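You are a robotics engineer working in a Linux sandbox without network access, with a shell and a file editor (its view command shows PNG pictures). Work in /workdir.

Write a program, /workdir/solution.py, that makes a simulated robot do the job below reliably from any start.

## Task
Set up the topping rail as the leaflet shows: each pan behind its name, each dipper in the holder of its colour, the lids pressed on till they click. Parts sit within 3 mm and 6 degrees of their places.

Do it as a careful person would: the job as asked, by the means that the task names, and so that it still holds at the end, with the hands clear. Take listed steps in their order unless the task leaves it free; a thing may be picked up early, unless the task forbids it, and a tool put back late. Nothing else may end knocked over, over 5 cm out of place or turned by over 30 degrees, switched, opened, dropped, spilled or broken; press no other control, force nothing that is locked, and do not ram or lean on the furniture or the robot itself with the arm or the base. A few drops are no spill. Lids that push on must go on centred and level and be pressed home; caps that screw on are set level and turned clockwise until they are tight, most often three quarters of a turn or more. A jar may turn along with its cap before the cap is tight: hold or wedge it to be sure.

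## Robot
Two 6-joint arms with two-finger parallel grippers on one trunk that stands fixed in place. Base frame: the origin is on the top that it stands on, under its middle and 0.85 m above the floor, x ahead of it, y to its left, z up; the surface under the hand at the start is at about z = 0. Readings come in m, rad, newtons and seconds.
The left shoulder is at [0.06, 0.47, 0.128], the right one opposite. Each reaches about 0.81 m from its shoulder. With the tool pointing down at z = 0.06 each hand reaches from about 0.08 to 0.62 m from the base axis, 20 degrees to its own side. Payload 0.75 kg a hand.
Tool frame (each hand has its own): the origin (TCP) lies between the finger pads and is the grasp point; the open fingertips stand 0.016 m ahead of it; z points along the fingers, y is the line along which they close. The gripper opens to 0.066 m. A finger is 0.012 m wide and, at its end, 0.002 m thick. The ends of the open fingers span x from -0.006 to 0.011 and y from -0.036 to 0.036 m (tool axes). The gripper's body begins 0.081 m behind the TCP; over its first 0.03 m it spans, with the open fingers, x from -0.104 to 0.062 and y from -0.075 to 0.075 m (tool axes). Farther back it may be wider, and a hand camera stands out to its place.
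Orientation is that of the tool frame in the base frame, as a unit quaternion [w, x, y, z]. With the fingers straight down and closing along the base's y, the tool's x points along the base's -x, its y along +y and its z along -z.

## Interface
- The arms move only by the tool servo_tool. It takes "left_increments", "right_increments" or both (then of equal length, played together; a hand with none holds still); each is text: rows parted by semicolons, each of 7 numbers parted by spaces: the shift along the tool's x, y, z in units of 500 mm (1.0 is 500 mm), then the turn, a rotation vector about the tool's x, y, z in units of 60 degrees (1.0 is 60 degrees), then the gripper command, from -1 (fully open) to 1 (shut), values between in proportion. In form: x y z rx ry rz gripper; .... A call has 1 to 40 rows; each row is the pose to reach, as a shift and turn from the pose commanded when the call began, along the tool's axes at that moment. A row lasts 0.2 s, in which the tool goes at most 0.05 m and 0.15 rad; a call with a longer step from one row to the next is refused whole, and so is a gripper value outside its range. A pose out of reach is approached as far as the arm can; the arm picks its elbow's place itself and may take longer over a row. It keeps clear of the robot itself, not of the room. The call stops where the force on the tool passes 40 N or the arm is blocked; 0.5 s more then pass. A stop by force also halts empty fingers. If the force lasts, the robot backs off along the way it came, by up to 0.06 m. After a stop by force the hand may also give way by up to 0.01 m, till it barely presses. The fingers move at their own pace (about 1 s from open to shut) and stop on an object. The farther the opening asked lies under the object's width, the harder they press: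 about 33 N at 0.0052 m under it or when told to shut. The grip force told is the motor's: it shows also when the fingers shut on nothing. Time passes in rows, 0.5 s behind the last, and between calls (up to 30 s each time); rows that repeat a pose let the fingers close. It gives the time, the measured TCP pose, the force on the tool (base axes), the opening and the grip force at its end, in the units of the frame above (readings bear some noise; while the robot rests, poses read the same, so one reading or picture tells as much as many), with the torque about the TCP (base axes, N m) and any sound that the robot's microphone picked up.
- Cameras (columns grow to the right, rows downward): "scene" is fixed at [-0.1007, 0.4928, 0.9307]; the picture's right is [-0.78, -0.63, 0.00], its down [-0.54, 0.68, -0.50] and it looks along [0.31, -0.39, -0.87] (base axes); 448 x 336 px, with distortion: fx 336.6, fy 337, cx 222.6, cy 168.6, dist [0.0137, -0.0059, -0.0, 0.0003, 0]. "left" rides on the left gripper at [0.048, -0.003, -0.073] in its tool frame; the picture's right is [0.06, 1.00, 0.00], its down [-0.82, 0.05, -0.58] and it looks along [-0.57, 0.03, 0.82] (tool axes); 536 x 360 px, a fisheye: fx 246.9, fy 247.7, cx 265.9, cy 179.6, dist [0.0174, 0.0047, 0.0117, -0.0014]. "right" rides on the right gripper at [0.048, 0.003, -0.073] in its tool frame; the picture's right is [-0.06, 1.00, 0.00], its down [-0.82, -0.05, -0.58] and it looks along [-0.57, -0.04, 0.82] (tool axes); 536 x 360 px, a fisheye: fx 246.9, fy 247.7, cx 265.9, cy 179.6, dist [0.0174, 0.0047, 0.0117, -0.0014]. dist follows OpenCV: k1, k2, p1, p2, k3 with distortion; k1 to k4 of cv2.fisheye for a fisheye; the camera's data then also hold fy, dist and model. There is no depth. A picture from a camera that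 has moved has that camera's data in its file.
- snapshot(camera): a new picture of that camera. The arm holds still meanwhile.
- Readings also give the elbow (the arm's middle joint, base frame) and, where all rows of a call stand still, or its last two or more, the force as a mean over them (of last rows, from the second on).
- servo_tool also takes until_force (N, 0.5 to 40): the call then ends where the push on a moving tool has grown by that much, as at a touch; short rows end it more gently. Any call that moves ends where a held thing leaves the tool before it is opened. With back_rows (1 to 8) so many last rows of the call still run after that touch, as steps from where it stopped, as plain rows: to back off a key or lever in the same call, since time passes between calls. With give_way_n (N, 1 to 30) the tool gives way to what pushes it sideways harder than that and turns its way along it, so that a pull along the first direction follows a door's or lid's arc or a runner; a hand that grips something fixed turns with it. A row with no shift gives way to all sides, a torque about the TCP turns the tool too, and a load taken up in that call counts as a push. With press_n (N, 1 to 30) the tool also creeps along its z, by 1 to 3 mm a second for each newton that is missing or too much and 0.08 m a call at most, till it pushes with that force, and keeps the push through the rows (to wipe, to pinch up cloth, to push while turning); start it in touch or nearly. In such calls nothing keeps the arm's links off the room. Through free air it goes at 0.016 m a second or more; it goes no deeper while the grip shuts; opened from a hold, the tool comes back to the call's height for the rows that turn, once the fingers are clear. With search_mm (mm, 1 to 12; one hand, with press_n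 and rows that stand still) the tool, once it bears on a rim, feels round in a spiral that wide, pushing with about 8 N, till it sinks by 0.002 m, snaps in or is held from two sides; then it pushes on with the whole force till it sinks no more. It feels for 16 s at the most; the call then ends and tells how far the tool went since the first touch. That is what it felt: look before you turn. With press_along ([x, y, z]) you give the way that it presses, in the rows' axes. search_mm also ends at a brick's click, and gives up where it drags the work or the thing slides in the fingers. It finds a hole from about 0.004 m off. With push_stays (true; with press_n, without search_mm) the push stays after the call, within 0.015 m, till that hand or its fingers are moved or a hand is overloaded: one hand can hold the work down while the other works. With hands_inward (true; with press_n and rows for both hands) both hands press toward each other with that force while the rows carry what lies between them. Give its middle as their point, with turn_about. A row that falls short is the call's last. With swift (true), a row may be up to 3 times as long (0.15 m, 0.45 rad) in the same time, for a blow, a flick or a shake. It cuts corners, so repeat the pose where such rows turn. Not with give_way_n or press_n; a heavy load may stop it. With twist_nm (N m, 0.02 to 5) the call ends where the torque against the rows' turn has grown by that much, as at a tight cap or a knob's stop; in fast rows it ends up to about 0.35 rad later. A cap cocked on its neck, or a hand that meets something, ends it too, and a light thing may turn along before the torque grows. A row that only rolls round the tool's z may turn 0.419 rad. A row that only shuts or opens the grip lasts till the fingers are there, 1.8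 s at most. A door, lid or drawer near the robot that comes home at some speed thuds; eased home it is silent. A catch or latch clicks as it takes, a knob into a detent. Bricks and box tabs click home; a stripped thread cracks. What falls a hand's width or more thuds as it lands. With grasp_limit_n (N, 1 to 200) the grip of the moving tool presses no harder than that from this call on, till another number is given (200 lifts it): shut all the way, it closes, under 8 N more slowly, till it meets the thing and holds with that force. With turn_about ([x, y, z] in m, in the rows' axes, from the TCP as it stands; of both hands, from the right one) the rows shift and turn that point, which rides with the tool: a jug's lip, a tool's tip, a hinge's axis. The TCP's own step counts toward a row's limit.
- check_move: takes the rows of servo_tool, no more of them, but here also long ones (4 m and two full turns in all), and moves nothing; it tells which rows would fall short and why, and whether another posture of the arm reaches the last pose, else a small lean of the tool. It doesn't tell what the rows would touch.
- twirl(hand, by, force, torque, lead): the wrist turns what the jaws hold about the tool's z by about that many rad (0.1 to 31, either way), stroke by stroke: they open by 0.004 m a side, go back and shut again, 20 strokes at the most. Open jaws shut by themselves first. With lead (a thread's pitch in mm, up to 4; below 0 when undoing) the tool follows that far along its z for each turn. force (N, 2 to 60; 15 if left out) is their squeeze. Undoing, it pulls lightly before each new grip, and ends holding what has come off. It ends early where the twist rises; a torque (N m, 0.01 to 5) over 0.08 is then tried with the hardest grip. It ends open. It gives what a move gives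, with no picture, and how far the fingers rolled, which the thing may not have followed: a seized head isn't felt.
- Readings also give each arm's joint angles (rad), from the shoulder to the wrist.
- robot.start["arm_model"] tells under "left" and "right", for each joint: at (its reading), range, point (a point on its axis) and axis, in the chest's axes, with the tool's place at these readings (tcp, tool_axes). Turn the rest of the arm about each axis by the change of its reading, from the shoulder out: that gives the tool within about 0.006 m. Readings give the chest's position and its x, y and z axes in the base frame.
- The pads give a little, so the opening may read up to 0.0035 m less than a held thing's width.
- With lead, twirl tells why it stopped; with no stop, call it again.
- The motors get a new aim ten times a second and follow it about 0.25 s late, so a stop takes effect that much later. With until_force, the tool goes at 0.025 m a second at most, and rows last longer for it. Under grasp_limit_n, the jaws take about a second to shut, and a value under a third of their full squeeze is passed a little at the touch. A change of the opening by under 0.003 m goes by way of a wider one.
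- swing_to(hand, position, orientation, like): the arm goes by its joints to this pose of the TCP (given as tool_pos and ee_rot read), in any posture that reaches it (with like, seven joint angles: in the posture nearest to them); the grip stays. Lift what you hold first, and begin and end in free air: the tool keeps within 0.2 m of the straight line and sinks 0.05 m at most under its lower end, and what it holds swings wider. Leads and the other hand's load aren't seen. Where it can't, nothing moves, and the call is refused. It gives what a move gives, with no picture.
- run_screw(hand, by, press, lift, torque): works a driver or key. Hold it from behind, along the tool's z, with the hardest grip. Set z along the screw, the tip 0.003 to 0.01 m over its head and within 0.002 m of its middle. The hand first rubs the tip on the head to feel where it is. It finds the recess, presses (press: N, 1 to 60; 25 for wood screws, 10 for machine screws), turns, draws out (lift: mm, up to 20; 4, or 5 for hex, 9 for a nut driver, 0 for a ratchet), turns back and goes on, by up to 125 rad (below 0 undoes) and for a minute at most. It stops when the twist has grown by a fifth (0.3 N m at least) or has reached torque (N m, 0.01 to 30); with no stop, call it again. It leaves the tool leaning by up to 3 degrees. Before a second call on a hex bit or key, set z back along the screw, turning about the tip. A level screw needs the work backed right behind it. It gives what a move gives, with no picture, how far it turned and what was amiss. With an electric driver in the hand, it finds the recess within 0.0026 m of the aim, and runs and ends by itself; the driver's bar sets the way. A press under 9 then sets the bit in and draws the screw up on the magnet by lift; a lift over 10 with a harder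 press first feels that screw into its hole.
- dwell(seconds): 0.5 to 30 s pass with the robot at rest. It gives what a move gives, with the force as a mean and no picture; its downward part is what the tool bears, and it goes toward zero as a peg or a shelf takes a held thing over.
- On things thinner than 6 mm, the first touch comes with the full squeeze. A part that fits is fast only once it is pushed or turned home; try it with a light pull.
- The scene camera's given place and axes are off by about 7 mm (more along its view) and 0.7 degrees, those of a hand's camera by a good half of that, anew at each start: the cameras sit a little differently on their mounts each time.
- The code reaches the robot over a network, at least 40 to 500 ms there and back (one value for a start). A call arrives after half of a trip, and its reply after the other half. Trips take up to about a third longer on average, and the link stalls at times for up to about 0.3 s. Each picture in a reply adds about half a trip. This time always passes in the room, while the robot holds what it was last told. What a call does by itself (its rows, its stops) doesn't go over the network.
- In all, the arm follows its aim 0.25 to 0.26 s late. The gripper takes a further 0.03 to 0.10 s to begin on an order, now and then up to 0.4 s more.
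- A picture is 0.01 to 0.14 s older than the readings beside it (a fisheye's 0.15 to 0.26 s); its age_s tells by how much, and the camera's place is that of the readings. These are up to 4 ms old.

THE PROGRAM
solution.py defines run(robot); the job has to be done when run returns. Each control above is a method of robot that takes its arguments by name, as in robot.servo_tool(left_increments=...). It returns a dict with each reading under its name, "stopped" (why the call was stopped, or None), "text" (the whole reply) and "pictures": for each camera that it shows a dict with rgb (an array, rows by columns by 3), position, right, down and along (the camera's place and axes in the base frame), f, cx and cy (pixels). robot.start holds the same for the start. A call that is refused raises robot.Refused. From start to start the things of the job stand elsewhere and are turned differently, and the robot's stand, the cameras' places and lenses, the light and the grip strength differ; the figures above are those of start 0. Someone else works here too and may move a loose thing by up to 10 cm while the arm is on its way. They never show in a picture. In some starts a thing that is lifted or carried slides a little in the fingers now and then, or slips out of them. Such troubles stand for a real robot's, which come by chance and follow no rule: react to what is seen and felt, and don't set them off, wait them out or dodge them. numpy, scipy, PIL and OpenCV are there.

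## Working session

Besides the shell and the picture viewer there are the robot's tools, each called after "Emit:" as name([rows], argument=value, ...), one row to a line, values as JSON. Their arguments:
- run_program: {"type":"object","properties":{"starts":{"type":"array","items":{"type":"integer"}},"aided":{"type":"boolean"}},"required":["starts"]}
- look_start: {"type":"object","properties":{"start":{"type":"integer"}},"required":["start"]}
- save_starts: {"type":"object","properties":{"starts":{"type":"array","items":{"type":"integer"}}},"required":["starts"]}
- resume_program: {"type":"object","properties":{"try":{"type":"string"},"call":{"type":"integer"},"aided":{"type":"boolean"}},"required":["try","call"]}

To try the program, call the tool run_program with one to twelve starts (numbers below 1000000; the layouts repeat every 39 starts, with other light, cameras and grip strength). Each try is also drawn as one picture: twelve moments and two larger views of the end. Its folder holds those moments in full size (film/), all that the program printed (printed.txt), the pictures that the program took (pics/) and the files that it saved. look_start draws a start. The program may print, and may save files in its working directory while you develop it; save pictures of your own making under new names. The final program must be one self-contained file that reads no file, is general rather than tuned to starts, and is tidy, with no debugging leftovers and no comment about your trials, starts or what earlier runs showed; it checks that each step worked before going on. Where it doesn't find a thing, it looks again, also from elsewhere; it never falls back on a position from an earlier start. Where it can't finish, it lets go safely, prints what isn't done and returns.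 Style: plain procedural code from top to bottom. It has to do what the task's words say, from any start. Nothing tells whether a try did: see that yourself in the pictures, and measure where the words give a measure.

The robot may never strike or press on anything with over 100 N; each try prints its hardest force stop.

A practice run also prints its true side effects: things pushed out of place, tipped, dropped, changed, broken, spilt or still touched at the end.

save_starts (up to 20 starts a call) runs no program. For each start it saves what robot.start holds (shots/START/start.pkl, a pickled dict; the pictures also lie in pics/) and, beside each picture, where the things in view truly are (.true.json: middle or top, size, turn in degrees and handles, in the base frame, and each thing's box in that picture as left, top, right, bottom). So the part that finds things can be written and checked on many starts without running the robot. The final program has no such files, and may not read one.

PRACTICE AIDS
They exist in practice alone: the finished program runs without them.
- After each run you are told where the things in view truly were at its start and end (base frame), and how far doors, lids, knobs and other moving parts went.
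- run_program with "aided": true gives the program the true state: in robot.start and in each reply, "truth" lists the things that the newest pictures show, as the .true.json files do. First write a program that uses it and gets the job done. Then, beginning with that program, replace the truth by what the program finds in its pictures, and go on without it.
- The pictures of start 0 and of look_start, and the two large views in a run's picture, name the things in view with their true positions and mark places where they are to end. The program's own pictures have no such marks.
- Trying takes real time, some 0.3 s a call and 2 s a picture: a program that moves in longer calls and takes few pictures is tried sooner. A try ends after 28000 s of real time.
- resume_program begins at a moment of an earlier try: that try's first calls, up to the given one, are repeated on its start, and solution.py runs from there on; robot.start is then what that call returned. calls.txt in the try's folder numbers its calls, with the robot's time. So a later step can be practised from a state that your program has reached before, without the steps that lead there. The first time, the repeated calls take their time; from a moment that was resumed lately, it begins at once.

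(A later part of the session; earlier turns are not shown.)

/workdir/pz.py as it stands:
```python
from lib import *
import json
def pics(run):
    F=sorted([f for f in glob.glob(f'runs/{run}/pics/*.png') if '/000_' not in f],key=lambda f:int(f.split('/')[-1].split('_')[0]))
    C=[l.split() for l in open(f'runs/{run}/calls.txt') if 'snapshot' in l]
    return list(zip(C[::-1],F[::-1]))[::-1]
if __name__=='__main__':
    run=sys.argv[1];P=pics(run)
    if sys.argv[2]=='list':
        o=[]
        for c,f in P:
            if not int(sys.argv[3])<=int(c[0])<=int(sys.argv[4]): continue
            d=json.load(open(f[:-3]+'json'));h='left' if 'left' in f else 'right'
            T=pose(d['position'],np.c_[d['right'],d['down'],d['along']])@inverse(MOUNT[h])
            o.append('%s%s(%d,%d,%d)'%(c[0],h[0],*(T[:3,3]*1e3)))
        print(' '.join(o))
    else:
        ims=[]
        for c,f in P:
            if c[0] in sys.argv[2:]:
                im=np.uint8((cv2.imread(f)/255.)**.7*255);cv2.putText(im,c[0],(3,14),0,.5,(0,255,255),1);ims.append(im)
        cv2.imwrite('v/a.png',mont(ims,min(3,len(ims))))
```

```bash
cd /workdir && export OMP_NUM_THREADS=1 OPENBLAS_NUM_THREADS=1 && python pz.py 028_start223 list 230 470; sed -n 225,468p runs/028_start223/calls.txt | awk '{printf "%s:%d%s ", $1,$2,substr($4,1,2)}'; echo; cat replay.py; ls runs/028_start223/film
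```

```text
231r(301,-38,169) 233r(311,-35,164) 236r(278,-32,163) 241r(214,-372,83) 244r(214,-373,57) 246r(214,-373,29) 249r(213,-374,83) 252r(236,-5,127) 258r(235,-6,113) 262r(236,-7,112) 264r(236,-7,101) 267r(235,-9,130) 272r(234,-9,111) 274r(235,-8,101) 277r(237,-8,131) 283r(236,-8,115) 285r(236,-8,115) 289r(234,-10,146) 291r(224,-22,191) 294r(204,5,183) 296r(245,-44,199) 324r(60,-356,230) 326r(51,-412,212) 328r(114,-319,192) 330r(66,-270,218) 354r(6,-304,247) 356r(11,-392,283) 358r(115,-292,285) 360r(-2,-342,202) 364r(84,-586,196) 366r(178,-568,187) 368r(118,-476,168) 370r(135,-554,202) 373r(299,-120,264) 375r(428,-156,223) 377r(424,-568,242) 379r(296,-532,243) 381r(296,-317,241) 383r(108,-270,242) 385r(124,-98,240) 387r(324,-114,212) 390l(297,98,266) 392l(414,134,222) 394l(388,298,254) 396l(278,398,254) 398l(173,236,238) 400l(81,222,235) 402l(147,53,240) 404l(320,59,214) 408r(477,-607,271) 411r(515,-551,347) 413r(520,-605,318) 418l(22,508,188) 420l(-9,539,159) 422l(57,510,164) 424l(-17,521,194) 429r(481,-683,291) 432r(545,-621,331) 435r(475,-670,290) 437r(508,-538,324) 445r(639,-604,97) 459r(656,-633,108)
225:538sn 226:540se 227:542se 228:546se 229:546sn 230:549se 231:549sn 232:554se 233:554sn 234:559se 235:560se 236:560sn 237:571ch 238:576se 239:579se 240:581se 241:581sn 242:584se 243:587se 244:587sn 245:590se 246:590sn 247:592se 248:596se 249:596sn 250:601se 251:603se 252:603sn 253:606se 254:608se 255:611se 256:614se 257:617se 258:617sn 259:620se 260:623se 261:625se 262:626sn 263:628se 264:629sn 265:632se 266:633se 267:634sn 268:637se 269:639se 270:642se 271:645se 272:645sn 273:648se 274:648sn 275:651se 276:653se 277:653sn 278:656se 279:659se 280:662se 281:664se 282:667se 283:667sn 284:670se 285:671sn 286:673se 287:676se 288:679se 289:679sn 290:684se 291:684sn 292:689se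 293:690se 294:690sn 295:695se 296:695sn 297:710ch 298:710ch 299:715se 300:718se 301:719se 302:722se 303:734ch 304:734ch 305:734ch 306:734ch 307:734ch 308:735ch 309:735ch 310:735ch 311:736ch 312:736ch 313:736ch 314:736ch 315:737ch 316:737ch 317:737ch 318:737ch 319:737ch 320:738ch 321:738ch 322:738ch 323:741se 324:741sn 325:745se 326:746sn 327:750se 328:750sn 329:754se 330:754sn 331:767ch 332:767ch 333:767ch 334:768ch 335:768ch 336:768ch 337:768ch 338:769ch 339:769ch 340:769ch 341:769ch 342:770ch 343:770ch 344:770ch 345:770ch 346:771ch 347:771ch 348:771ch 349:771ch 350:771ch 351:776se 352:781se 353:782se 354:782sn 355:786se 356:786sn 357:791se 358:791sn 359:795se 360:795sn 361:804se 362:809se 363:814se 364:814sn 365:818se 366:818sn 367:822se 368:822sn 369:827se 370:827sn 371:849se 372:852se 373:852sn 374:854se 375:854sn 376:859se 377:860sn 378:862se 379:862sn 380:865se 381:866sn 382:870se 383:870sn 384:873se 385:873sn 386:876se 387:876sn 388:881se 389:886se 390:886sn 391:889se 392:889sn 393:892se 394:892sn 395:894se 396:895sn 397:898se 398:898sn 399:901se 400:902sn 401:905se 402:905sn 403:908se 404:909sn 405:924se 406:926se 407:929se 408:929sn 409:934se 410:937se 411:937sn 412:943se 413:943sn 414:949se 415:951se 416:956se 417:957se 418:957sn 419:961se 420:961sn 421:966se 422:967sn 423:971se 424:971sn 425:976se 426:981se 427:983se 428:987se 429:987sn 430:992se 431:993se 432:993sn 433:998se 434:999se 435:999sn 436:1001se 437:1002sn 438:1011ch 439:1016se 440:1017se 441:1020se 442:1031ch 443:1034se 444:1035se 445:1035sn 446:1038se 447:1041se 448:1044se 449:1046se 450:1048se 451:1051se 452:1063ch 453:1066se 454:1067se 455:1070se 456:1082ch 457:1085se 458:1086se 459:1086sn 460:1089se 461:1090se 462:1094se 463:1103ch 464:1107se 465:1111se 466:1112se 467:1115se 468:1119se 
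# offline replay of a run without logs (final builds): calibration + survey from the saved pictures
from pz import *
import lib
def picture(f):
    d=json.load(open(f[:-3]+'json'));d['rgb']=cv2.imread(f)[...,::-1].copy();return d
def vw(job,c,f,opening=.066):
    h='left' if 'left' in f else 'right';return dict(make_view(picture(f),h,opening,job['errors'][h]),call=int(c[0]))
def calibrated(run):
    P=pics(run);job=new_job(type('R',(),{'start':{}}));it=[0]
    def tour(job,hand,poses):
        for _ in range(5):
            c,f=P[it[0]]
            if hand not in f: return
            it[0]+=1;yield vw(job,c,f)
    old=lib.tour,lib.start_afresh,lib.viewpoints,lib.VERB;lib.tour=tour;lib.start_afresh=lib.viewpoints=lambda *a:None;lib.VERB=False
    V=learn_arms(job);lib.tour,lib.start_afresh,lib.viewpoints,lib.VERB=old
    return job,V,P,it[0]
00_0s.png
01_50s.png
02_78s.png
03_125s.png
04_187s.png
05_260s.png
06_371s.png
07_462s.png
08_640s.png
09_895s.png
10_993s.png
11_1120s.png
```

```bash
cd /workdir && cat src/g_survey.py src/h_plan.py
```

```text
# ---------------------------------------------------------------- calibration on the rail

RAIL = SHAPES["rail", None]
SIGHTING_NOISE = np.diag([0.0003 ** 2] * 3 + [0.0012 ** 2] * 3)


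def rail_by_rings(view):
    """The rail's pose in one view of an uncalibrated camera, found from its red and yellow holders."""
    ring, hole = circle(0, 0, 0.027, 0.0225), np.vstack([circle(0, 0, 0.027, r, n=8) for r in (0.008, 0.036)])
    red, yellow = (candidates([view], [(colour, ring, 1), (colour, hole, -1)], [], {}, 4, yaws=[0])
                   for colour in ("red", "yellow"))
    fits = []
    for red_merit, at_red in red:
        for yellow_merit, at_yellow in yellow:
            x, y = (at_red - at_yellow)[:2, 3]
            if min(red_merit, yellow_merit) > 0.25 and abs(np.hypot(x, y) - 0.09) < 0.014:
                guess = flat(*at_yellow[:2, 3], 0, np.arctan2(y, x)) @ pose((0, -HOLDER_Y, 0))
                fits.append(fit([view], RAIL, guess, spread_of(0.004, 0.01, 3, 2.5)))
    return max(fits, key=lambda found: found[2], default=(None, None, 0.0))


def rail_slopes(hand, joints, errors, seen):
    """How the rail's pose as a camera sees it changes with all that is calibrated."""
    base, J = true_camera(hand, joints, errors) @ seen, np.zeros((6, 37))
    for k, step in enumerate(1e-5 * np.eye(17)):
        J[:, 17 * HANDS.index(hand) + k] = gap(true_camera(hand, joints, errors + step) @ seen, base) / 1e-5
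    J[[0, 1, 5], [34, 35, 36]] = -1
    return base, J


def calibrate(job, rail, sightings):
    """Fits both arms' errors and the rail's pose to the sightings. Gives their covariance and each misfit."""
    stiffness = np.r_[ERROR_SIZES, ERROR_SIZES, 1, 1, 1] ** -2.0
    for _ in range(5):
        H, misfits = np.diag(stiffness), []
        pull = -stiffness * np.r_[job["errors"]["left"], job["errors"]["right"], 0, 0, 0]
        for hand, joints, seen, information in sightings:
            there, J = rail_slopes(hand, joints, job["errors"][hand], seen)
            miss, W = gap(there, rail["pose"]), np.linalg.solve(np.eye(6) + information @ SIGHTING_NOISE, information)
            misfits.append(miss @ W @ miss)
            W = W / (1 + misfits[-1] / 20)
            H, pull = H + J.T @ W @ J, pull - J.T @ W @ miss
        step = np.linalg.solve(H, pull)
        job["errors"] = {hand: job["errors"][hand] + step[17 * k:17 * k + 17] for k, hand in enumerate(HANDS)}
        rail["pose"] = nudged(rail["pose"], np.r_[step[34:36], 0, 0, 0, step[36]])
    return np.linalg.inv(H), np.array(misfits)


def camera_at(place, axes):
    """The tool pose that has the camera at this place."""
    return pose(np.array(place) - axes @ [0.048, 0, -0.073], axes)


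def viewpoints(job, hand, target, count, distances_away):
    """Safe poses of varied roll and lean from which the hand's camera sees a point."""
    random, boxes, found = job["random"], obstacles(job, hand), []
    for k in range(count):
        for attempt in range(400):
            roll = 2 * np.pi * (k + random.uniform(-0.02, 0.02) * attempt + 0.5) / count - np.pi
            bearing = np.arctan2(*(target - SHOULDER[hand])[1::-1])
            axes = pointing(bearing + roll, random.uniform(-0.5, 0.3), random.uniform(-0.35, 0.35))
            sight = axes @ spin(1, -random.uniform(0.2, 0.4)) @ UP
            T = camera_at(target - (random.uniform(*distances_away) + 0.001 * max(0, attempt - 200)) * sight, axes)
            if (T[2, 3] > 0.165 and strain(job, hand, T, 0.1) < 0.4 and arm_room(job, hand, T, boxes) > 0.03
                    and overreach(job, T) == 0):
                found.append(T)
                break
    return found


def back_line(job):
    """Whatever isn't part of the job stands at the back of the counter, in line with the leaflet."""
    return min((thing["pose"][0, 3] - 0.03 for thing in job["things"] if thing["kind"] == "leaflet"), default=0.47)


def overreach(job, T):
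    points = carry(T, HAND_BODY)
    return max(0.0, points[points[:, 2] < 0.36, 0].max(initial=0.0) - back_line(job))


def tour(job, hand, poses):
    """Views from as many of the poses as the hand can get to."""
    for T in poses:
        if strain(job, hand, T, 0.07) < np.inf:
            try:
                go(job, hand, T)
            except Trouble as trouble:
                note("tour", trouble) #dbg
                continue
            yield look(job, hand)


def new_thing(kind, colour, T):
    return {"kind": kind, "colour": colour, "shape": SHAPES[kind, colour], "pose": T, "place": None}


def learn_arms(job):
    """Finds the rail and calibrates each arm on pictures of it. Gives the pictures."""
    views, sightings, rail, covariance = [], [], None, None
    job.update(things=[], errors=dict.fromkeys(HANDS, np.zeros(17)))
    for hand in HANDS:
        start_afresh(job, hand)
    for hand in HANDS:
        good = []
        for attempt in range(5):
            middle = carry(rail["pose"], [0, 0, 0.04]) if rail else np.array([0.32, -0.04 + 0.04 * attempt, 0.04])
            for view in tour(job, hand, viewpoints(job, hand, middle, 5, (0.22, 0.33))):
                views.append(view)
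                share = 0.0
                if any(sighting[0] == hand for sighting in sightings):
                    expected = inverse(view["camera"]) @ rail["pose"]
                    J = rail_slopes(hand, view["joints"], job["errors"][hand], expected)[1]
                    spread = 2 * J @ covariance @ J.T + 9 * SIGHTING_NOISE
                    T, information, share = fit([view], RAIL, rail["pose"], spread)
                if share < 0.6:
                    T, information, share = rail_by_rings(view)
                note("cal", hand, view["call"], share) #dbg
                if share >= 0.6:
                    if rail is None:
                        rail = new_thing("rail", None, flat(*T[:2, 3], 0, yaw_of(T)))
                        job["things"].append(rail)
                    sightings.append((hand, view["joints"], inverse(view["camera"]) @ T, information))
                    covariance, misfits = calibrate(job, rail, sightings)
                    good = [misfit < 25 for sighting, misfit in zip(sightings, misfits) if sighting[0] == hand]
            if sum(good) >= 9:
                break
        if sum(good) < max(5, 0.7 * len(good)):
            raise Trouble(f"the {hand} camera didn't find the rail in one place")
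    note("misfits", misfits, "rail", rail["pose"][:2, 3], np.degrees(yaw_of(rail["pose"])), job["errors"]["left"] * 1e3, job["errors"]["right"] * 1e3) #dbg
    job["rail"] = rail
    return [dict(view, camera=true_camera(view["hand"], view["joints"], job["errors"][view["hand"]])) for view in views]


# ---------------------------------------------------------------- the survey

# Where the camera goes (x, y, z) and the hand's yaw and lean in degrees.
SURVEY = {"left": [(0.27, 0.10, 0.35, 0, -15), (0.37, 0.12, 0.30, 20, 0), (0.36, 0.30, 0.34, 0, -15),
                   (0.25, 0.40, 0.34, 0, -15), (0.17, 0.25, 0.33, -60, -25), (0.10, 0.24, 0.33, -130, -20),
                   (0.17, 0.06, 0.33, -160, -20), (0.33, 0.09, 0.30, -110, -15)],
          "right": [(0.27, -0.11, 0.35, 0, -15), (0.38, -0.13, 0.30, -20, 0), (0.47, -0.32, 0.33, 0, -10),
                    (0.40, -0.56, 0.33, 0, -15), (0.28, -0.52, 0.33, -20, -20), (0.28, -0.32, 0.33, 30, -20),
                    (0.12, -0.28, 0.33, 130, -20), (0.14, -0.10, 0.33, 160, -20), (0.33, -0.13, 0.30, 110, -15)]}
WANTED = {("leaflet", None): 1, **{("pan", colour): 1 for colour in SLOT_X}, ("pack", None): 2, ("lid", None): 3,
          **{("dipper", colour): 1 for colour in SLOT_X}, ("bar", None): 2}
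# The score of a find that needs no closer look, and the share of matched edges at which a thing counts as seen.
PLAIN, SEEN = 1.65, 0.52


def survey_poses(hand, shift=0.0):
    return [camera_at((x - shift, y, z), pointing(np.radians(yaw) + 10 * shift, np.radians(lean)))
            for x, y, z, yaw, lean in SURVEY[hand]]


def screens(job, but=None):
    return boxes_of(job, "opaque", but)


def best_views(views, shape, T, others, count=5):
    def worth(view):
        away = np.linalg.norm(view["camera"][:3, 3] - T[:3, 3])
        return len(visible_edges(view, shape, T, others)[0]) / away ** 2 if away < 0.6 else 0

    return sorted(views, key=worth)[-count:]


def cap_sign(views, T, others):
    """How plainly the views show a cap at the end of an ice pack to which T's x points; below zero for none."""
    x, y = np.meshgrid(np.arange(0.055, 0.0615, 0.001), np.linspace(-0.018, 0.018, 37))
    points, flanks, signs = carry(T, np.stack([x, y, np.full_like(x, 0.012)], -1)), np.abs(y[:, 0]) > 0.0095, []
    for view in views:
        eye, pixels = view["camera"][:3, 3], to_pixels(view, view["camera"], points)
        sight = carry(inverse(T), eye) - [0.055, 0, 0.012]
        if (np.linalg.norm(sight) < 0.42 and unit(sight)[0] > -0.15 and abs(unit(sight)[1]) < 0.6
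                and look_up(view["clear"], pixels).min() > 0.99 and not shadowed(eye, points[::6, 3], others).any()):
            tone = look_up(softened(view["rgb"]), pixels).reshape(len(y), -1)
            slope, mean = np.polyfit(y[flanks, 0], tone[flanks], 1)
            rest = (tone - y[:, :1] * slope - mean) ** 2
            signs.append(np.sqrt(rest[np.abs(y[:, 0]) < 0.0075].mean()) / (np.sqrt(rest[flanks].mean()) + 0.5))
    return np.log(np.median(signs or [3.0]) / 3 + 0.01)


def is_new(job, kind, colour, T):
    """Whether such a thing is still missing, no known thing lies just there, and it wasn't twice tried for in vain."""
    def near(things):
        return sum(np.linalg.norm((thing["pose"] - T)[:3, 3]) < 0.02 for thing in things)

    return (kind, colour) in missing(job) and near(job["things"]) == 0 and near(job["in_vain"]) < 2


def refined(job, views, kind, colour, T):
    """A thing's pose near T and its share of matched edges: in all views together, and in the median view."""
    shape, others = SHAPES[kind, colour], [(P, low - 0.002, high + 0.002) for P, low, high in screens(job)]
    tilt = 3 if kind == "pack" or job["disturbed"] else 0.5
    spread = spread_of(0.003, 0.002, tilt, 6 if kind in ("dipper", "leaflet") else 3)
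    views = best_views(views, shape, T, others)
    T, _, share = fit(views, shape, T, spread, others)
    return T, share, np.median([snap_to_edges([view], shape, T, T, spread / 100, others, (1.0,))[2] for view in views])


def search(job, views, level):
    """Adds the missing things that the views plainly show at this level. Gives the doubtful finds, the best first."""
    maps, doubtful, walls = {}, [], solids_of(RAIL, job["rail"]["pose"])
    for kind, colour in dict.fromkeys(missing(job)):
        shape, found = SHAPES[kind, colour], []
        taken = screens(job)
        if level < 0.01:
            taken += [(thing["pose"], low - 0.02 * UP, high + 0.02 * UP) for thing in job["things"]
                      for low, high in thing["shape"]["solid"] if not (job["disturbed"] and thing is job["rail"])]
        taken = stacked(taken + (POSTS if job["disturbed"] else BODY))
        postures = [(shape["marks"], pose())] + shape.get("fallen", []) * job["disturbed"]
        guesses = [(merit, T @ posture) for marks, posture in postures
                   for merit, T in candidates(views, marks, walls, maps, 25, level=level)]
        for merit, T in sorted(guesses, key=lambda entry: -entry[0]):
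            if (merit < 0.5 or len(found) > 7 or distances(carry(T, shape["core"]), taken).min() < -0.004
                    or level > 0.01 and not is_on_rail(job, {"pose": T})):
                continue
            T, share, median = refined(job, views, kind, colour, T)
            note("  cand", kind, colour, T[:3, 3] * 1e3, round(np.degrees(yaw_of(T))), "%.2f %.2f %.2f" % (merit, share, median), "%.1f" % (1e3 * distances(carry(T, shape["core"]), taken).min())) #dbg
            if distances(carry(T, shape["core"]), taken).min() > (-0.004 if merit + share > PLAIN else 0.001):
                found.append((merit + share + 0.35 * (kind == "leaflet"), median, T))
        for score, median, T in sorted(found, key=lambda entry: -entry[0]):
            if score > PLAIN and is_new(job, kind, colour, T):
                note("found", kind, colour, T[:3, 3] * 1e3, round(np.degrees(yaw_of(T))), "tilt %.1f" % np.degrees(tilt_of(T)), "%.2f" % score) #dbg
                job["things"].append(new_thing(kind, colour, T))
            elif score > 1.2:
                doubtful.append((score + 2 * median, kind, colour, T))
    return [entry[1:] for entry in sorted(doubtful, key=lambda entry: -entry[0]) if is_new(job, *entry[1:])]


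def search_closely(job, views, level):
    """Takes what the views show plainly, and of the doubtful finds those that closer views bear out."""
    for kind, colour, T in search(job, views, level)[:2 + len(missing(job))]:
        if is_new(job, kind, colour, T):
            closer = look_at(job, hands_for(T[:3, 3])[0], T[:3, 3], 4, (0.23, 0.29))
            views += closer
            T, _, median = refined(job, views, kind, colour, T)
            note("closer", kind, colour, T[:3, 3] * 1e3, "%.2f" % median, len(closer), closer and "%.2f" % refined(job, closer, kind, colour, T)[2]) #dbg
            if closer and median > 0.7 and refined(job, closer, kind, colour, T)[2] > 0.55:
                note("found", kind, colour, T[:3, 3] * 1e3, round(np.degrees(yaw_of(T))), "tilt %.1f" % np.degrees(tilt_of(T)), "%.2f" % median) #dbg
                job["things"].append(new_thing(kind, colour, T))


def missing(job):
    known = [(thing["kind"], thing["colour"]) for thing in job["things"]]
    return [name for name, count in WANTED.items() for _ in range(count - known.count(name))]


def hands_for(point):
    return sorted(HANDS, key=lambda hand: np.linalg.norm(point - SHOULDER[hand]))


def look_at(job, hand, point, count, distances_away):
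    return list(tour(job, hand, viewpoints(job, hand, point, count, distances_away)))


def find_caps(job, views):
    """Turns each loose ice pack's frame so that its x points to the cap; looks closer where that isn't plain."""
    for pack in (thing for thing in job["things"] if thing["kind"] == "pack" and not thing["place"]):
        for attempt in range(3):
            ends, point = (pack["pose"], pack["pose"] @ flat(0, 0, 0, np.pi)), pack["pose"][:3, 3]
            signs = [cap_sign(views, T, screens(job, pack)) for T in ends]
            note("cap", np.array(signs)) #dbg
            pack["pose"] = ends[np.argmax(signs)]
            if max(signs) > 0.3 and np.ptp(signs) > 0.8:
                break
            views = views + look_at(job, hands_for(point)[attempt == 1], point, 3, (0.23, 0.28))


def search_rail(job, views):
    """Finds the rail anew after it was shifted. Tells whether the views show it."""
    rail, fits = job["rail"], []
    yaws = np.degrees(yaw_of(rail["pose"])) + np.arange(-30, 31, 1.5)
    others = [solid for thing in job["things"] if thing is not rail and not is_on_rail(job, thing)
              for solid in solids_of(thing["shape"], thing["pose"])]
    for _, T in candidates(views, RAIL["marks"], [], {}, 3, yaws, 0.0):
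        best = best_views(views, RAIL, T, others)
        if sum(len(visible_edges(view, RAIL, T, others)[0]) for view in best) > 150:
            fits.append(fit(best, RAIL, T, spread_of(0.004, 0.0007, 0.15, 1.5), others))
    T, _, share = max(fits, key=lambda found: found[2], default=(rail["pose"], None, 0.0))
    note("search rail", [round(f[2], 2) for f in fits], gap(T, rail["pose"]) * 1e3) #dbg
    if share > 0.56:
        move_rail(job, T)
    return share > 0.56


def on_rail(job, T):
    return inverse(job["rail"]["pose"]) @ T


def is_on_rail(job, thing):
    x, y = on_rail(job, thing["pose"])[:2, 3]
    return abs(x) < 0.14 and abs(y) < 0.088 and not any(thing is held for held in job["held"].values())


def move_rail(job, T):
    for thing, seat in [(thing, on_rail(job, thing["pose"])) for thing in job["things"] if is_on_rail(job, thing)]:
        thing["pose"] = T if thing is job["rail"] else T @ seat


# ---------------------------------------------------------------- planning
# For each kind: where it may be gripped (point, yaw, width) and how far past that point the fingertips go; the fingers'
# leans and banks (degrees); how much wider they are before and after (a pan is held from inside, so narrower); the
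# turns that leave it the same; where it waits over its place (in the rail's axes); how high over it it is lined up,
# and how closely; and from what height it may be let go, as its seat then guides it.

ACROSS_X, ACROSS_Y = (np.pi / 2, -np.pi / 2), (0.0, np.pi)
HANDLING = {
    "pack": {"grips": [((x, 0, 0.01), yaw, 0.0536) for x in (-0.035, 0.035) for yaw in ACROSS_Y], "depth": 0.0,
             "leans": range(-32, 33, 8), "banks": (0, 7, 13), "open": 0.012, "loose": 0.005, "turns": (0.0,),
             "wait": (0, 0, 0.098), "near": 0.002, "within": 0.0008, "drop": 0.005},
    "bar": {"grips": [((0, y, 0.004), yaw, 0.014) for y in (-0.04, -0.024, -0.012, 0, 0.012, 0.024, 0.04)
                      for yaw in ACROSS_X],
            "depth": 0.0, "leans": range(-36, 37, 12), "banks": (0, 10, 15, 20, 26, 33), "open": 0.011, "loose": 0.01,
            "turns": ACROSS_Y, "wait": (0, 0, 0.036), "near": 0.019, "within": 0.0005, "drop": 0.009},
    "pan": {"grips": [((0, 0, FLANGE), yaw, 0.051) for yaw in ACROSS_X], "depth": 0.0135,
            "leans": range(-30, 31, 10), "banks": (0,), "open": -0.013, "loose": -0.013, "turns": ACROSS_Y,
            "wait": (0, 0, 0.072), "near": 0.012, "within": 0.0007, "drop": 0.005},
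    "lid": {"grips": [((0, 0, 0.012), yaw, 0.0128) for yaw in ACROSS_X]
            + [((0, 0, 0.012), yaw, 0.0386) for yaw in ACROSS_Y],
            "depth": 0.0, "leans": range(-36, 37, 12), "banks": (0, 8, 16), "open": 0.018, "loose": 0.012,
            "turns": ACROSS_Y, "wait": (0, 0, 0.05), "near": 0.013, "within": 0.0007},
    "dipper": {"grips": [((0, GRIP_Y, 0.104), yaw, 0.0152) for yaw in ACROSS_X]
               + [((0, GRIP_Y, 0.104), yaw, 0.01) for yaw in ACROSS_Y], "depth": 0.012,
               "leans": (-20, -10, 0, 15, 30, 45, 60), "banks": (0,), "open": 0.018, "loose": 0.014, "turns": (0.0,),
               "wait": (0, -0.012, 0.032), "near": 0.016, "within": 0.0007, "drop": 0.01,
               "fallen": [(((0, GRIP_Y - 0.0102, 0.094), np.pi / 2, 0.0152), lean) for lean in (47, 62)]}}
LOOK_HEIGHT, TRAY, TRAY_RIM = 0.055, 0.006, 0.009


def both_ways(degrees):
    return np.radians(sorted({sign * angle for angle in degrees for sign in (-1, 1)}, key=abs))


def grips_of(job, kind):
    """The ways to hold a thing: the hand, the tool's pose in the thing's frame, the width gripped and a cost."""
    rules = HANDLING[kind]
    ways = [*product(rules["grips"], rules["leans"]), *rules.get("fallen", [])]
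    for ((point, yaw, width), degrees), hand in product(ways, HANDS):
        lean = np.radians(degrees)
        tips = pose(point + 0.006 * abs(np.sin(lean)) * UP, pointing(yaw, lean))
        tool = tips @ pose((-0.0025, 0, rules["depth"] - FINGERTIP))
        name, ahead = (kind, hand, point, yaw, lean), point[0] * np.cos(yaw) + point[1] * np.sin(yaw)
        cost = (3 if lean > 0 else 1.5) * lean ** 2 + job["failures"].get(name, 0)
        cost += {"bar": 600 * (ahead + 0.005) ** 2, "pack": 0.5 * (ahead < 0)}.get(kind, 0)
        yield {"name": name, "hand": hand, "tool": tool, "width": width, "cost": cost,
               "open": min(WIDEST, width + rules["open"]), "loose": width + rules["loose"]}


def banked(grip, bank):
    """The tool's pose for taking a thing with the fingers tipped sideways; it turns to suit them as they shut."""
    tips = pose((0, 0, FINGERTIP - 0.005))
    lift = max(0.0, (grip["open"] / 2 + 0.002) * abs(np.sin(bank)) - (0.008 if grip["name"][0] == "pack" else 0.002))
    return raised(grip["tool"] @ tips @ pose(turn=spin(0, bank)) @ inverse(tips), lift)


def release_pose(kind, seat, tool, opening, boxes):
    """The tool's pose for letting a thing go. An ice pack lies too deep for the fingers: one end goes down first."""
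    if kind != "pack":
        return seat @ tool
    away = np.array([-np.sign(carry(tool, [0, 0, FINGERTIP])[0]), 0, 0])
    edge, recoil = away * 0.0505 + 0.004 * UP, 0.0006 if tool[:3, 0] @ away > 0 else 0.0024
    for angle in np.radians(np.arange(0, 26, 0.5)):
        turn = Rotation.from_rotvec(angle * np.cross(UP, away)).as_matrix()
        T = seat @ pose(edge + recoil * away, turn) @ pose(-edge) @ tool
        if finger_room(T, opening, boxes) > 0.001:
            break
    return T


def waiting_pose(job, kind, T):
    return pose(T[:3, 3] + job["rail"]["pose"][:3, :3] @ HANDLING[kind]["wait"], T[:3, :3])


def awkwardness(job, hand, low, high, opening, boxes, least, spare=0.1):
    """The cost of working between two poses; infinite where the fingers have less room than least."""
    cost, arm, fingers = max(strain(job, hand, T, spare) for T in (low, high)), 1.0, 1.0
    for share in (0, 0.3, 0.6, 1) if cost < np.inf else ():
        T = nudged(low, share * gap(high, low))
        arm, fingers = min(arm, arm_room(job, hand, T, boxes)), min(fingers, finger_room(T, opening, boxes))
        if arm < 0.002 + least or fingers < least:
            return np.inf
    return cost + 60 * max(0.0, 0.018 - arm) + 150 * max(0.0, least + 0.003 - fingers) + 10 * overreach(job, low)


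def tray_map(job, views):
    """A map of the distance from the nearest tray."""
    green = (map_of(views, "green", TRAY, screens(job))[0] > 75).astype(np.uint8)
    bare = np.ones_like(green)
    for outline in cv2.findContours(green, cv2.RETR_EXTERNAL, cv2.CHAIN_APPROX_SIMPLE)[0]:
        if cv2.contourArea(outline) > 0.003 / CELL ** 2:
            cv2.fillConvexPoly(bare, cv2.convexHull(outline), 0)
    return CELL * cv2.distanceTransform(bare, cv2.DIST_L2, 5)


def off_trays(job, points):
    """How far points are from the nearest tray, seen from above."""
    cells = np.round((points[:, :2] - [MAP_X[0], MAP_Y[0]]) / CELL).astype(int) + MARGIN
    return job["trays"][tuple(np.clip(cells, 0, np.array(job["trays"].shape) - 1).T)]


def cost_at(job, grip, T, boxes):
    """The cost of taking a thing or setting it down with the tool at T."""
    hand, opening = grip["hand"], grip["open"]
    cost = awkwardness(job, hand, T, raised(T, LOOK_HEIGHT), opening, boxes[hand], 0.0015)
    if cost == np.inf:
        return cost
    fingers = fingers_at(T, opening)
    in_rim = np.minimum(TRAY_RIM - fingers[:, 2], 0.005 - off_trays(job, fingers)).max()
    return cost + 250 * max(0.0, 0.012 - foot_room(hand, T, opening)) + 400 * max(0.0, in_rim)


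def takings(job, thing, grips):
    """For each grip, the cost of taking the thing with it, and the best bank for that."""
    kind, boxes, found = thing["kind"], {hand: obstacles(job, hand, thing) for hand in HANDS}, []
    for grip in grips:
        best = (np.inf, 0.0)
        for bank in both_ways(HANDLING[kind]["banks"]):
            cost = abs(bank) + 7 * bank ** 2
            if cost < best[0]:
                best = min(best, (cost + cost_at(job, grip, thing["pose"] @ banked(grip, bank), boxes), bank))
        found.append(best)
    return np.array(found).T


def faces_rail(job, hand, T):
    """Whether the hand's camera has enough of the rail before it to measure it, with the tool at T."""
    sights = unit(carry(inverse(T @ MOUNT[hand]) @ job["rail"]["pose"], RAIL["edges"][:, :3]))
    return np.mean(sights[:, 2] > 0.75) > 0.1


def costs_on_rail(job, kind, place, grips, but):
    """For each grip (rows) and each turn of the thing (columns), the cost of setting it into a place."""
    boxes, turns = {hand: obstacles(job, hand, but) for hand in HANDS}, HANDLING[kind]["turns"]
    costs = np.full((len(grips), len(turns)), np.inf)
    for (i, grip), (j, turn) in product(enumerate(grips), enumerate(turns)):
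        hand, opening = grip["hand"], grip["loose"]
        seat = job["rail"]["pose"] @ place @ flat(0, 0, 0, turn)
        if kind == "pack" or strain(job, hand, seat @ grip["tool"]) < np.inf:
            T = release_pose(kind, seat, grip["tool"], opening, boxes[hand])
            waiting = waiting_pose(job, kind, T)
            if faces_rail(job, hand, waiting):
                costs[i, j] = (awkwardness(job, hand, T, waiting, opening, boxes[hand], 0.0009)
                               + 20 * (T - seat @ grip["tool"])[2, 3] + grip["cost"])
    return costs


def free_spots(job, thing):
    """Some level, free poses for a thing on the counter or on a tray, those nearest to both shoulders first."""
    hull, found = thing["shape"]["hull"], []
    boxes = stacked(BODY + boxes_of(job, "solid", thing))
    foot = hull[hull[:, 2] == 0]
    foot = foot + 0.014 * unit(foot)
    places = product(np.arange(0.11, back_line(job) - 0.04, 0.025), np.arange(-0.45, 0.46, 0.03))
    for (x, y), yaw in product(sorted(places, key=lambda place: np.hypot(place[0] - 0.06, 0.47 + abs(place[1]))),
                               np.radians(np.arange(0, 360, 30))):
        green = off_trays(job, carry(flat(x, y, 0, yaw), foot)) == 0
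        T = flat(x, y, TRAY * green[0], yaw)
        if np.all(green == green[0]) and distances(carry(T, hull), boxes).min() > 0.022:
            found.append(T)
    return [found[k] for k in np.unique((np.linspace(0, 1, 260) ** 2 * (len(found) - 1)).astype(int))] if found else []


def relays(job, thing, grips, taking, setting):
    """Ways to bring a thing to a spot from which it can be taken on to its place: cost, grip's number and spot."""
    boxes = {hand: obstacles(job, hand, thing) for hand in HANDS}
    taking = taking + [grip["cost"] for grip in grips]
    first, last = ([k for k in np.argsort(costs)[:10] if costs[k] < np.inf] for costs in (taking, setting))
    best = dict.fromkeys(first, (np.inf, None))
    for spot in free_spots(job, thing) if first and last else ():
        fetch = np.inf
        for k in last:
            if setting[k] < fetch:
                fetch = min(fetch, setting[k] + cost_at(job, grips[k], spot @ grips[k]["tool"], boxes))
        for k in first:
            if taking[k] + fetch < best[k][0]:
                cost = taking[k] + fetch + cost_at(job, grips[k], spot @ grips[k]["tool"], boxes)
                best[k] = min(best[k], (cost, spot), key=lambda entry: entry[0])
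    return [(cost, k, spot) for k, (cost, spot) in best.items() if cost < np.inf]


def moves(job, things, places):
    """Moves for like things, the best first: thing, grip, bank, and a place on the rail or else a spot beside it."""
    things = [thing for thing in things if is_on_rail(job, thing)][:1] or things
    kind, only = things[0]["kind"], things[0] if len(things) == 1 else None
    grips = list(grips_of(job, kind))
    taking, banks = np.array([takings(job, thing, grips) for thing in things]).swapaxes(0, 1)
    setting = np.array([costs_on_rail(job, kind, place["pose"], grips, only) for place in places])
    direct = taking[:, None, :, None] + setting[None]
    best = direct.min((2, 3))
    foreign = [[thing["colour"] != place["colour"] for place in places] for thing in things]
    pairs = zip(*linear_sum_assignment(np.minimum(best, 6) + 100 * np.array(foreign)))
    note("plan", kind, best.ravel()) #dbg
    for i, j in sorted(pairs, key=lambda pair: min(best[pair], 6 + taking[pair[0]].min(), 20)):
        options = [(cost, k, places[j], places[j]["pose"] @ flat(0, 0, 0, HANDLING[kind]["turns"][turn]))
                   for (k, turn), cost in np.ndenumerate(direct[i, j]) if cost < np.inf]
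        options = sorted(options, key=lambda option: option[0])[:10]
        while options and options[0][0] < 2.5:
            _, k, place, T = options.pop(0)
            yield things[i], grips[k], banks[i, k], place, T
        options += [(cost + 0.8, k, None, spot)
                    for cost, k, spot in relays(job, things[i], grips, taking[i], setting[j].min(1))]
        note("relay", np.array([option[0] for option in options]), [option[2] is None for option in options].count(True)) #dbg
        for _, k, place, T in sorted(options, key=lambda option: option[0]):
            yield things[i], grips[k], banks[i, k], place, T


def plan_move(job, things, places):
    """The best move for which there are free ways, within the arm's reach, to the thing and on with it."""
    for thing, grip, bank, place, T in moves(job, things, places):
        kind, hand, tool = thing["kind"], grip["hand"], grip["tool"]
        boxes, first, last = obstacles(job, hand, thing), thing["pose"] @ banked(grip, bank), T @ tool
        start, goal = raised(first, LOOK_HEIGHT), raised(last, LOOK_HEIGHT)
        if place:
            last = release_pose(kind, job["rail"]["pose"] @ T, tool, grip["loose"], boxes)
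            goal = waiting_pose(job, kind, last)
        park(job, OTHER[hand])
        there = find_way(job, hand, job["goal"][hand], start, obstacles(job, hand), grip["open"])
        load = carry(inverse(tool), thing["shape"]["hull"])
        onward = there and find_way(job, hand, start, goal, boxes, grip["width"], load)
        if onward and in_reach(job, hand, there[::1 + len(there) // 16] + [start, raised(first, -0.006), start]
                               + onward[::1 + len(onward) // 16] + [goal, raised(last, -0.006)], grip["open"]):
            return thing, grip, bank, place, T
    for thing in things:
        job["in_vain"].append(thing)
        forget(job, thing)
    raise Trouble(f"no hand can bring the {things[0]['kind']} to its place")
```

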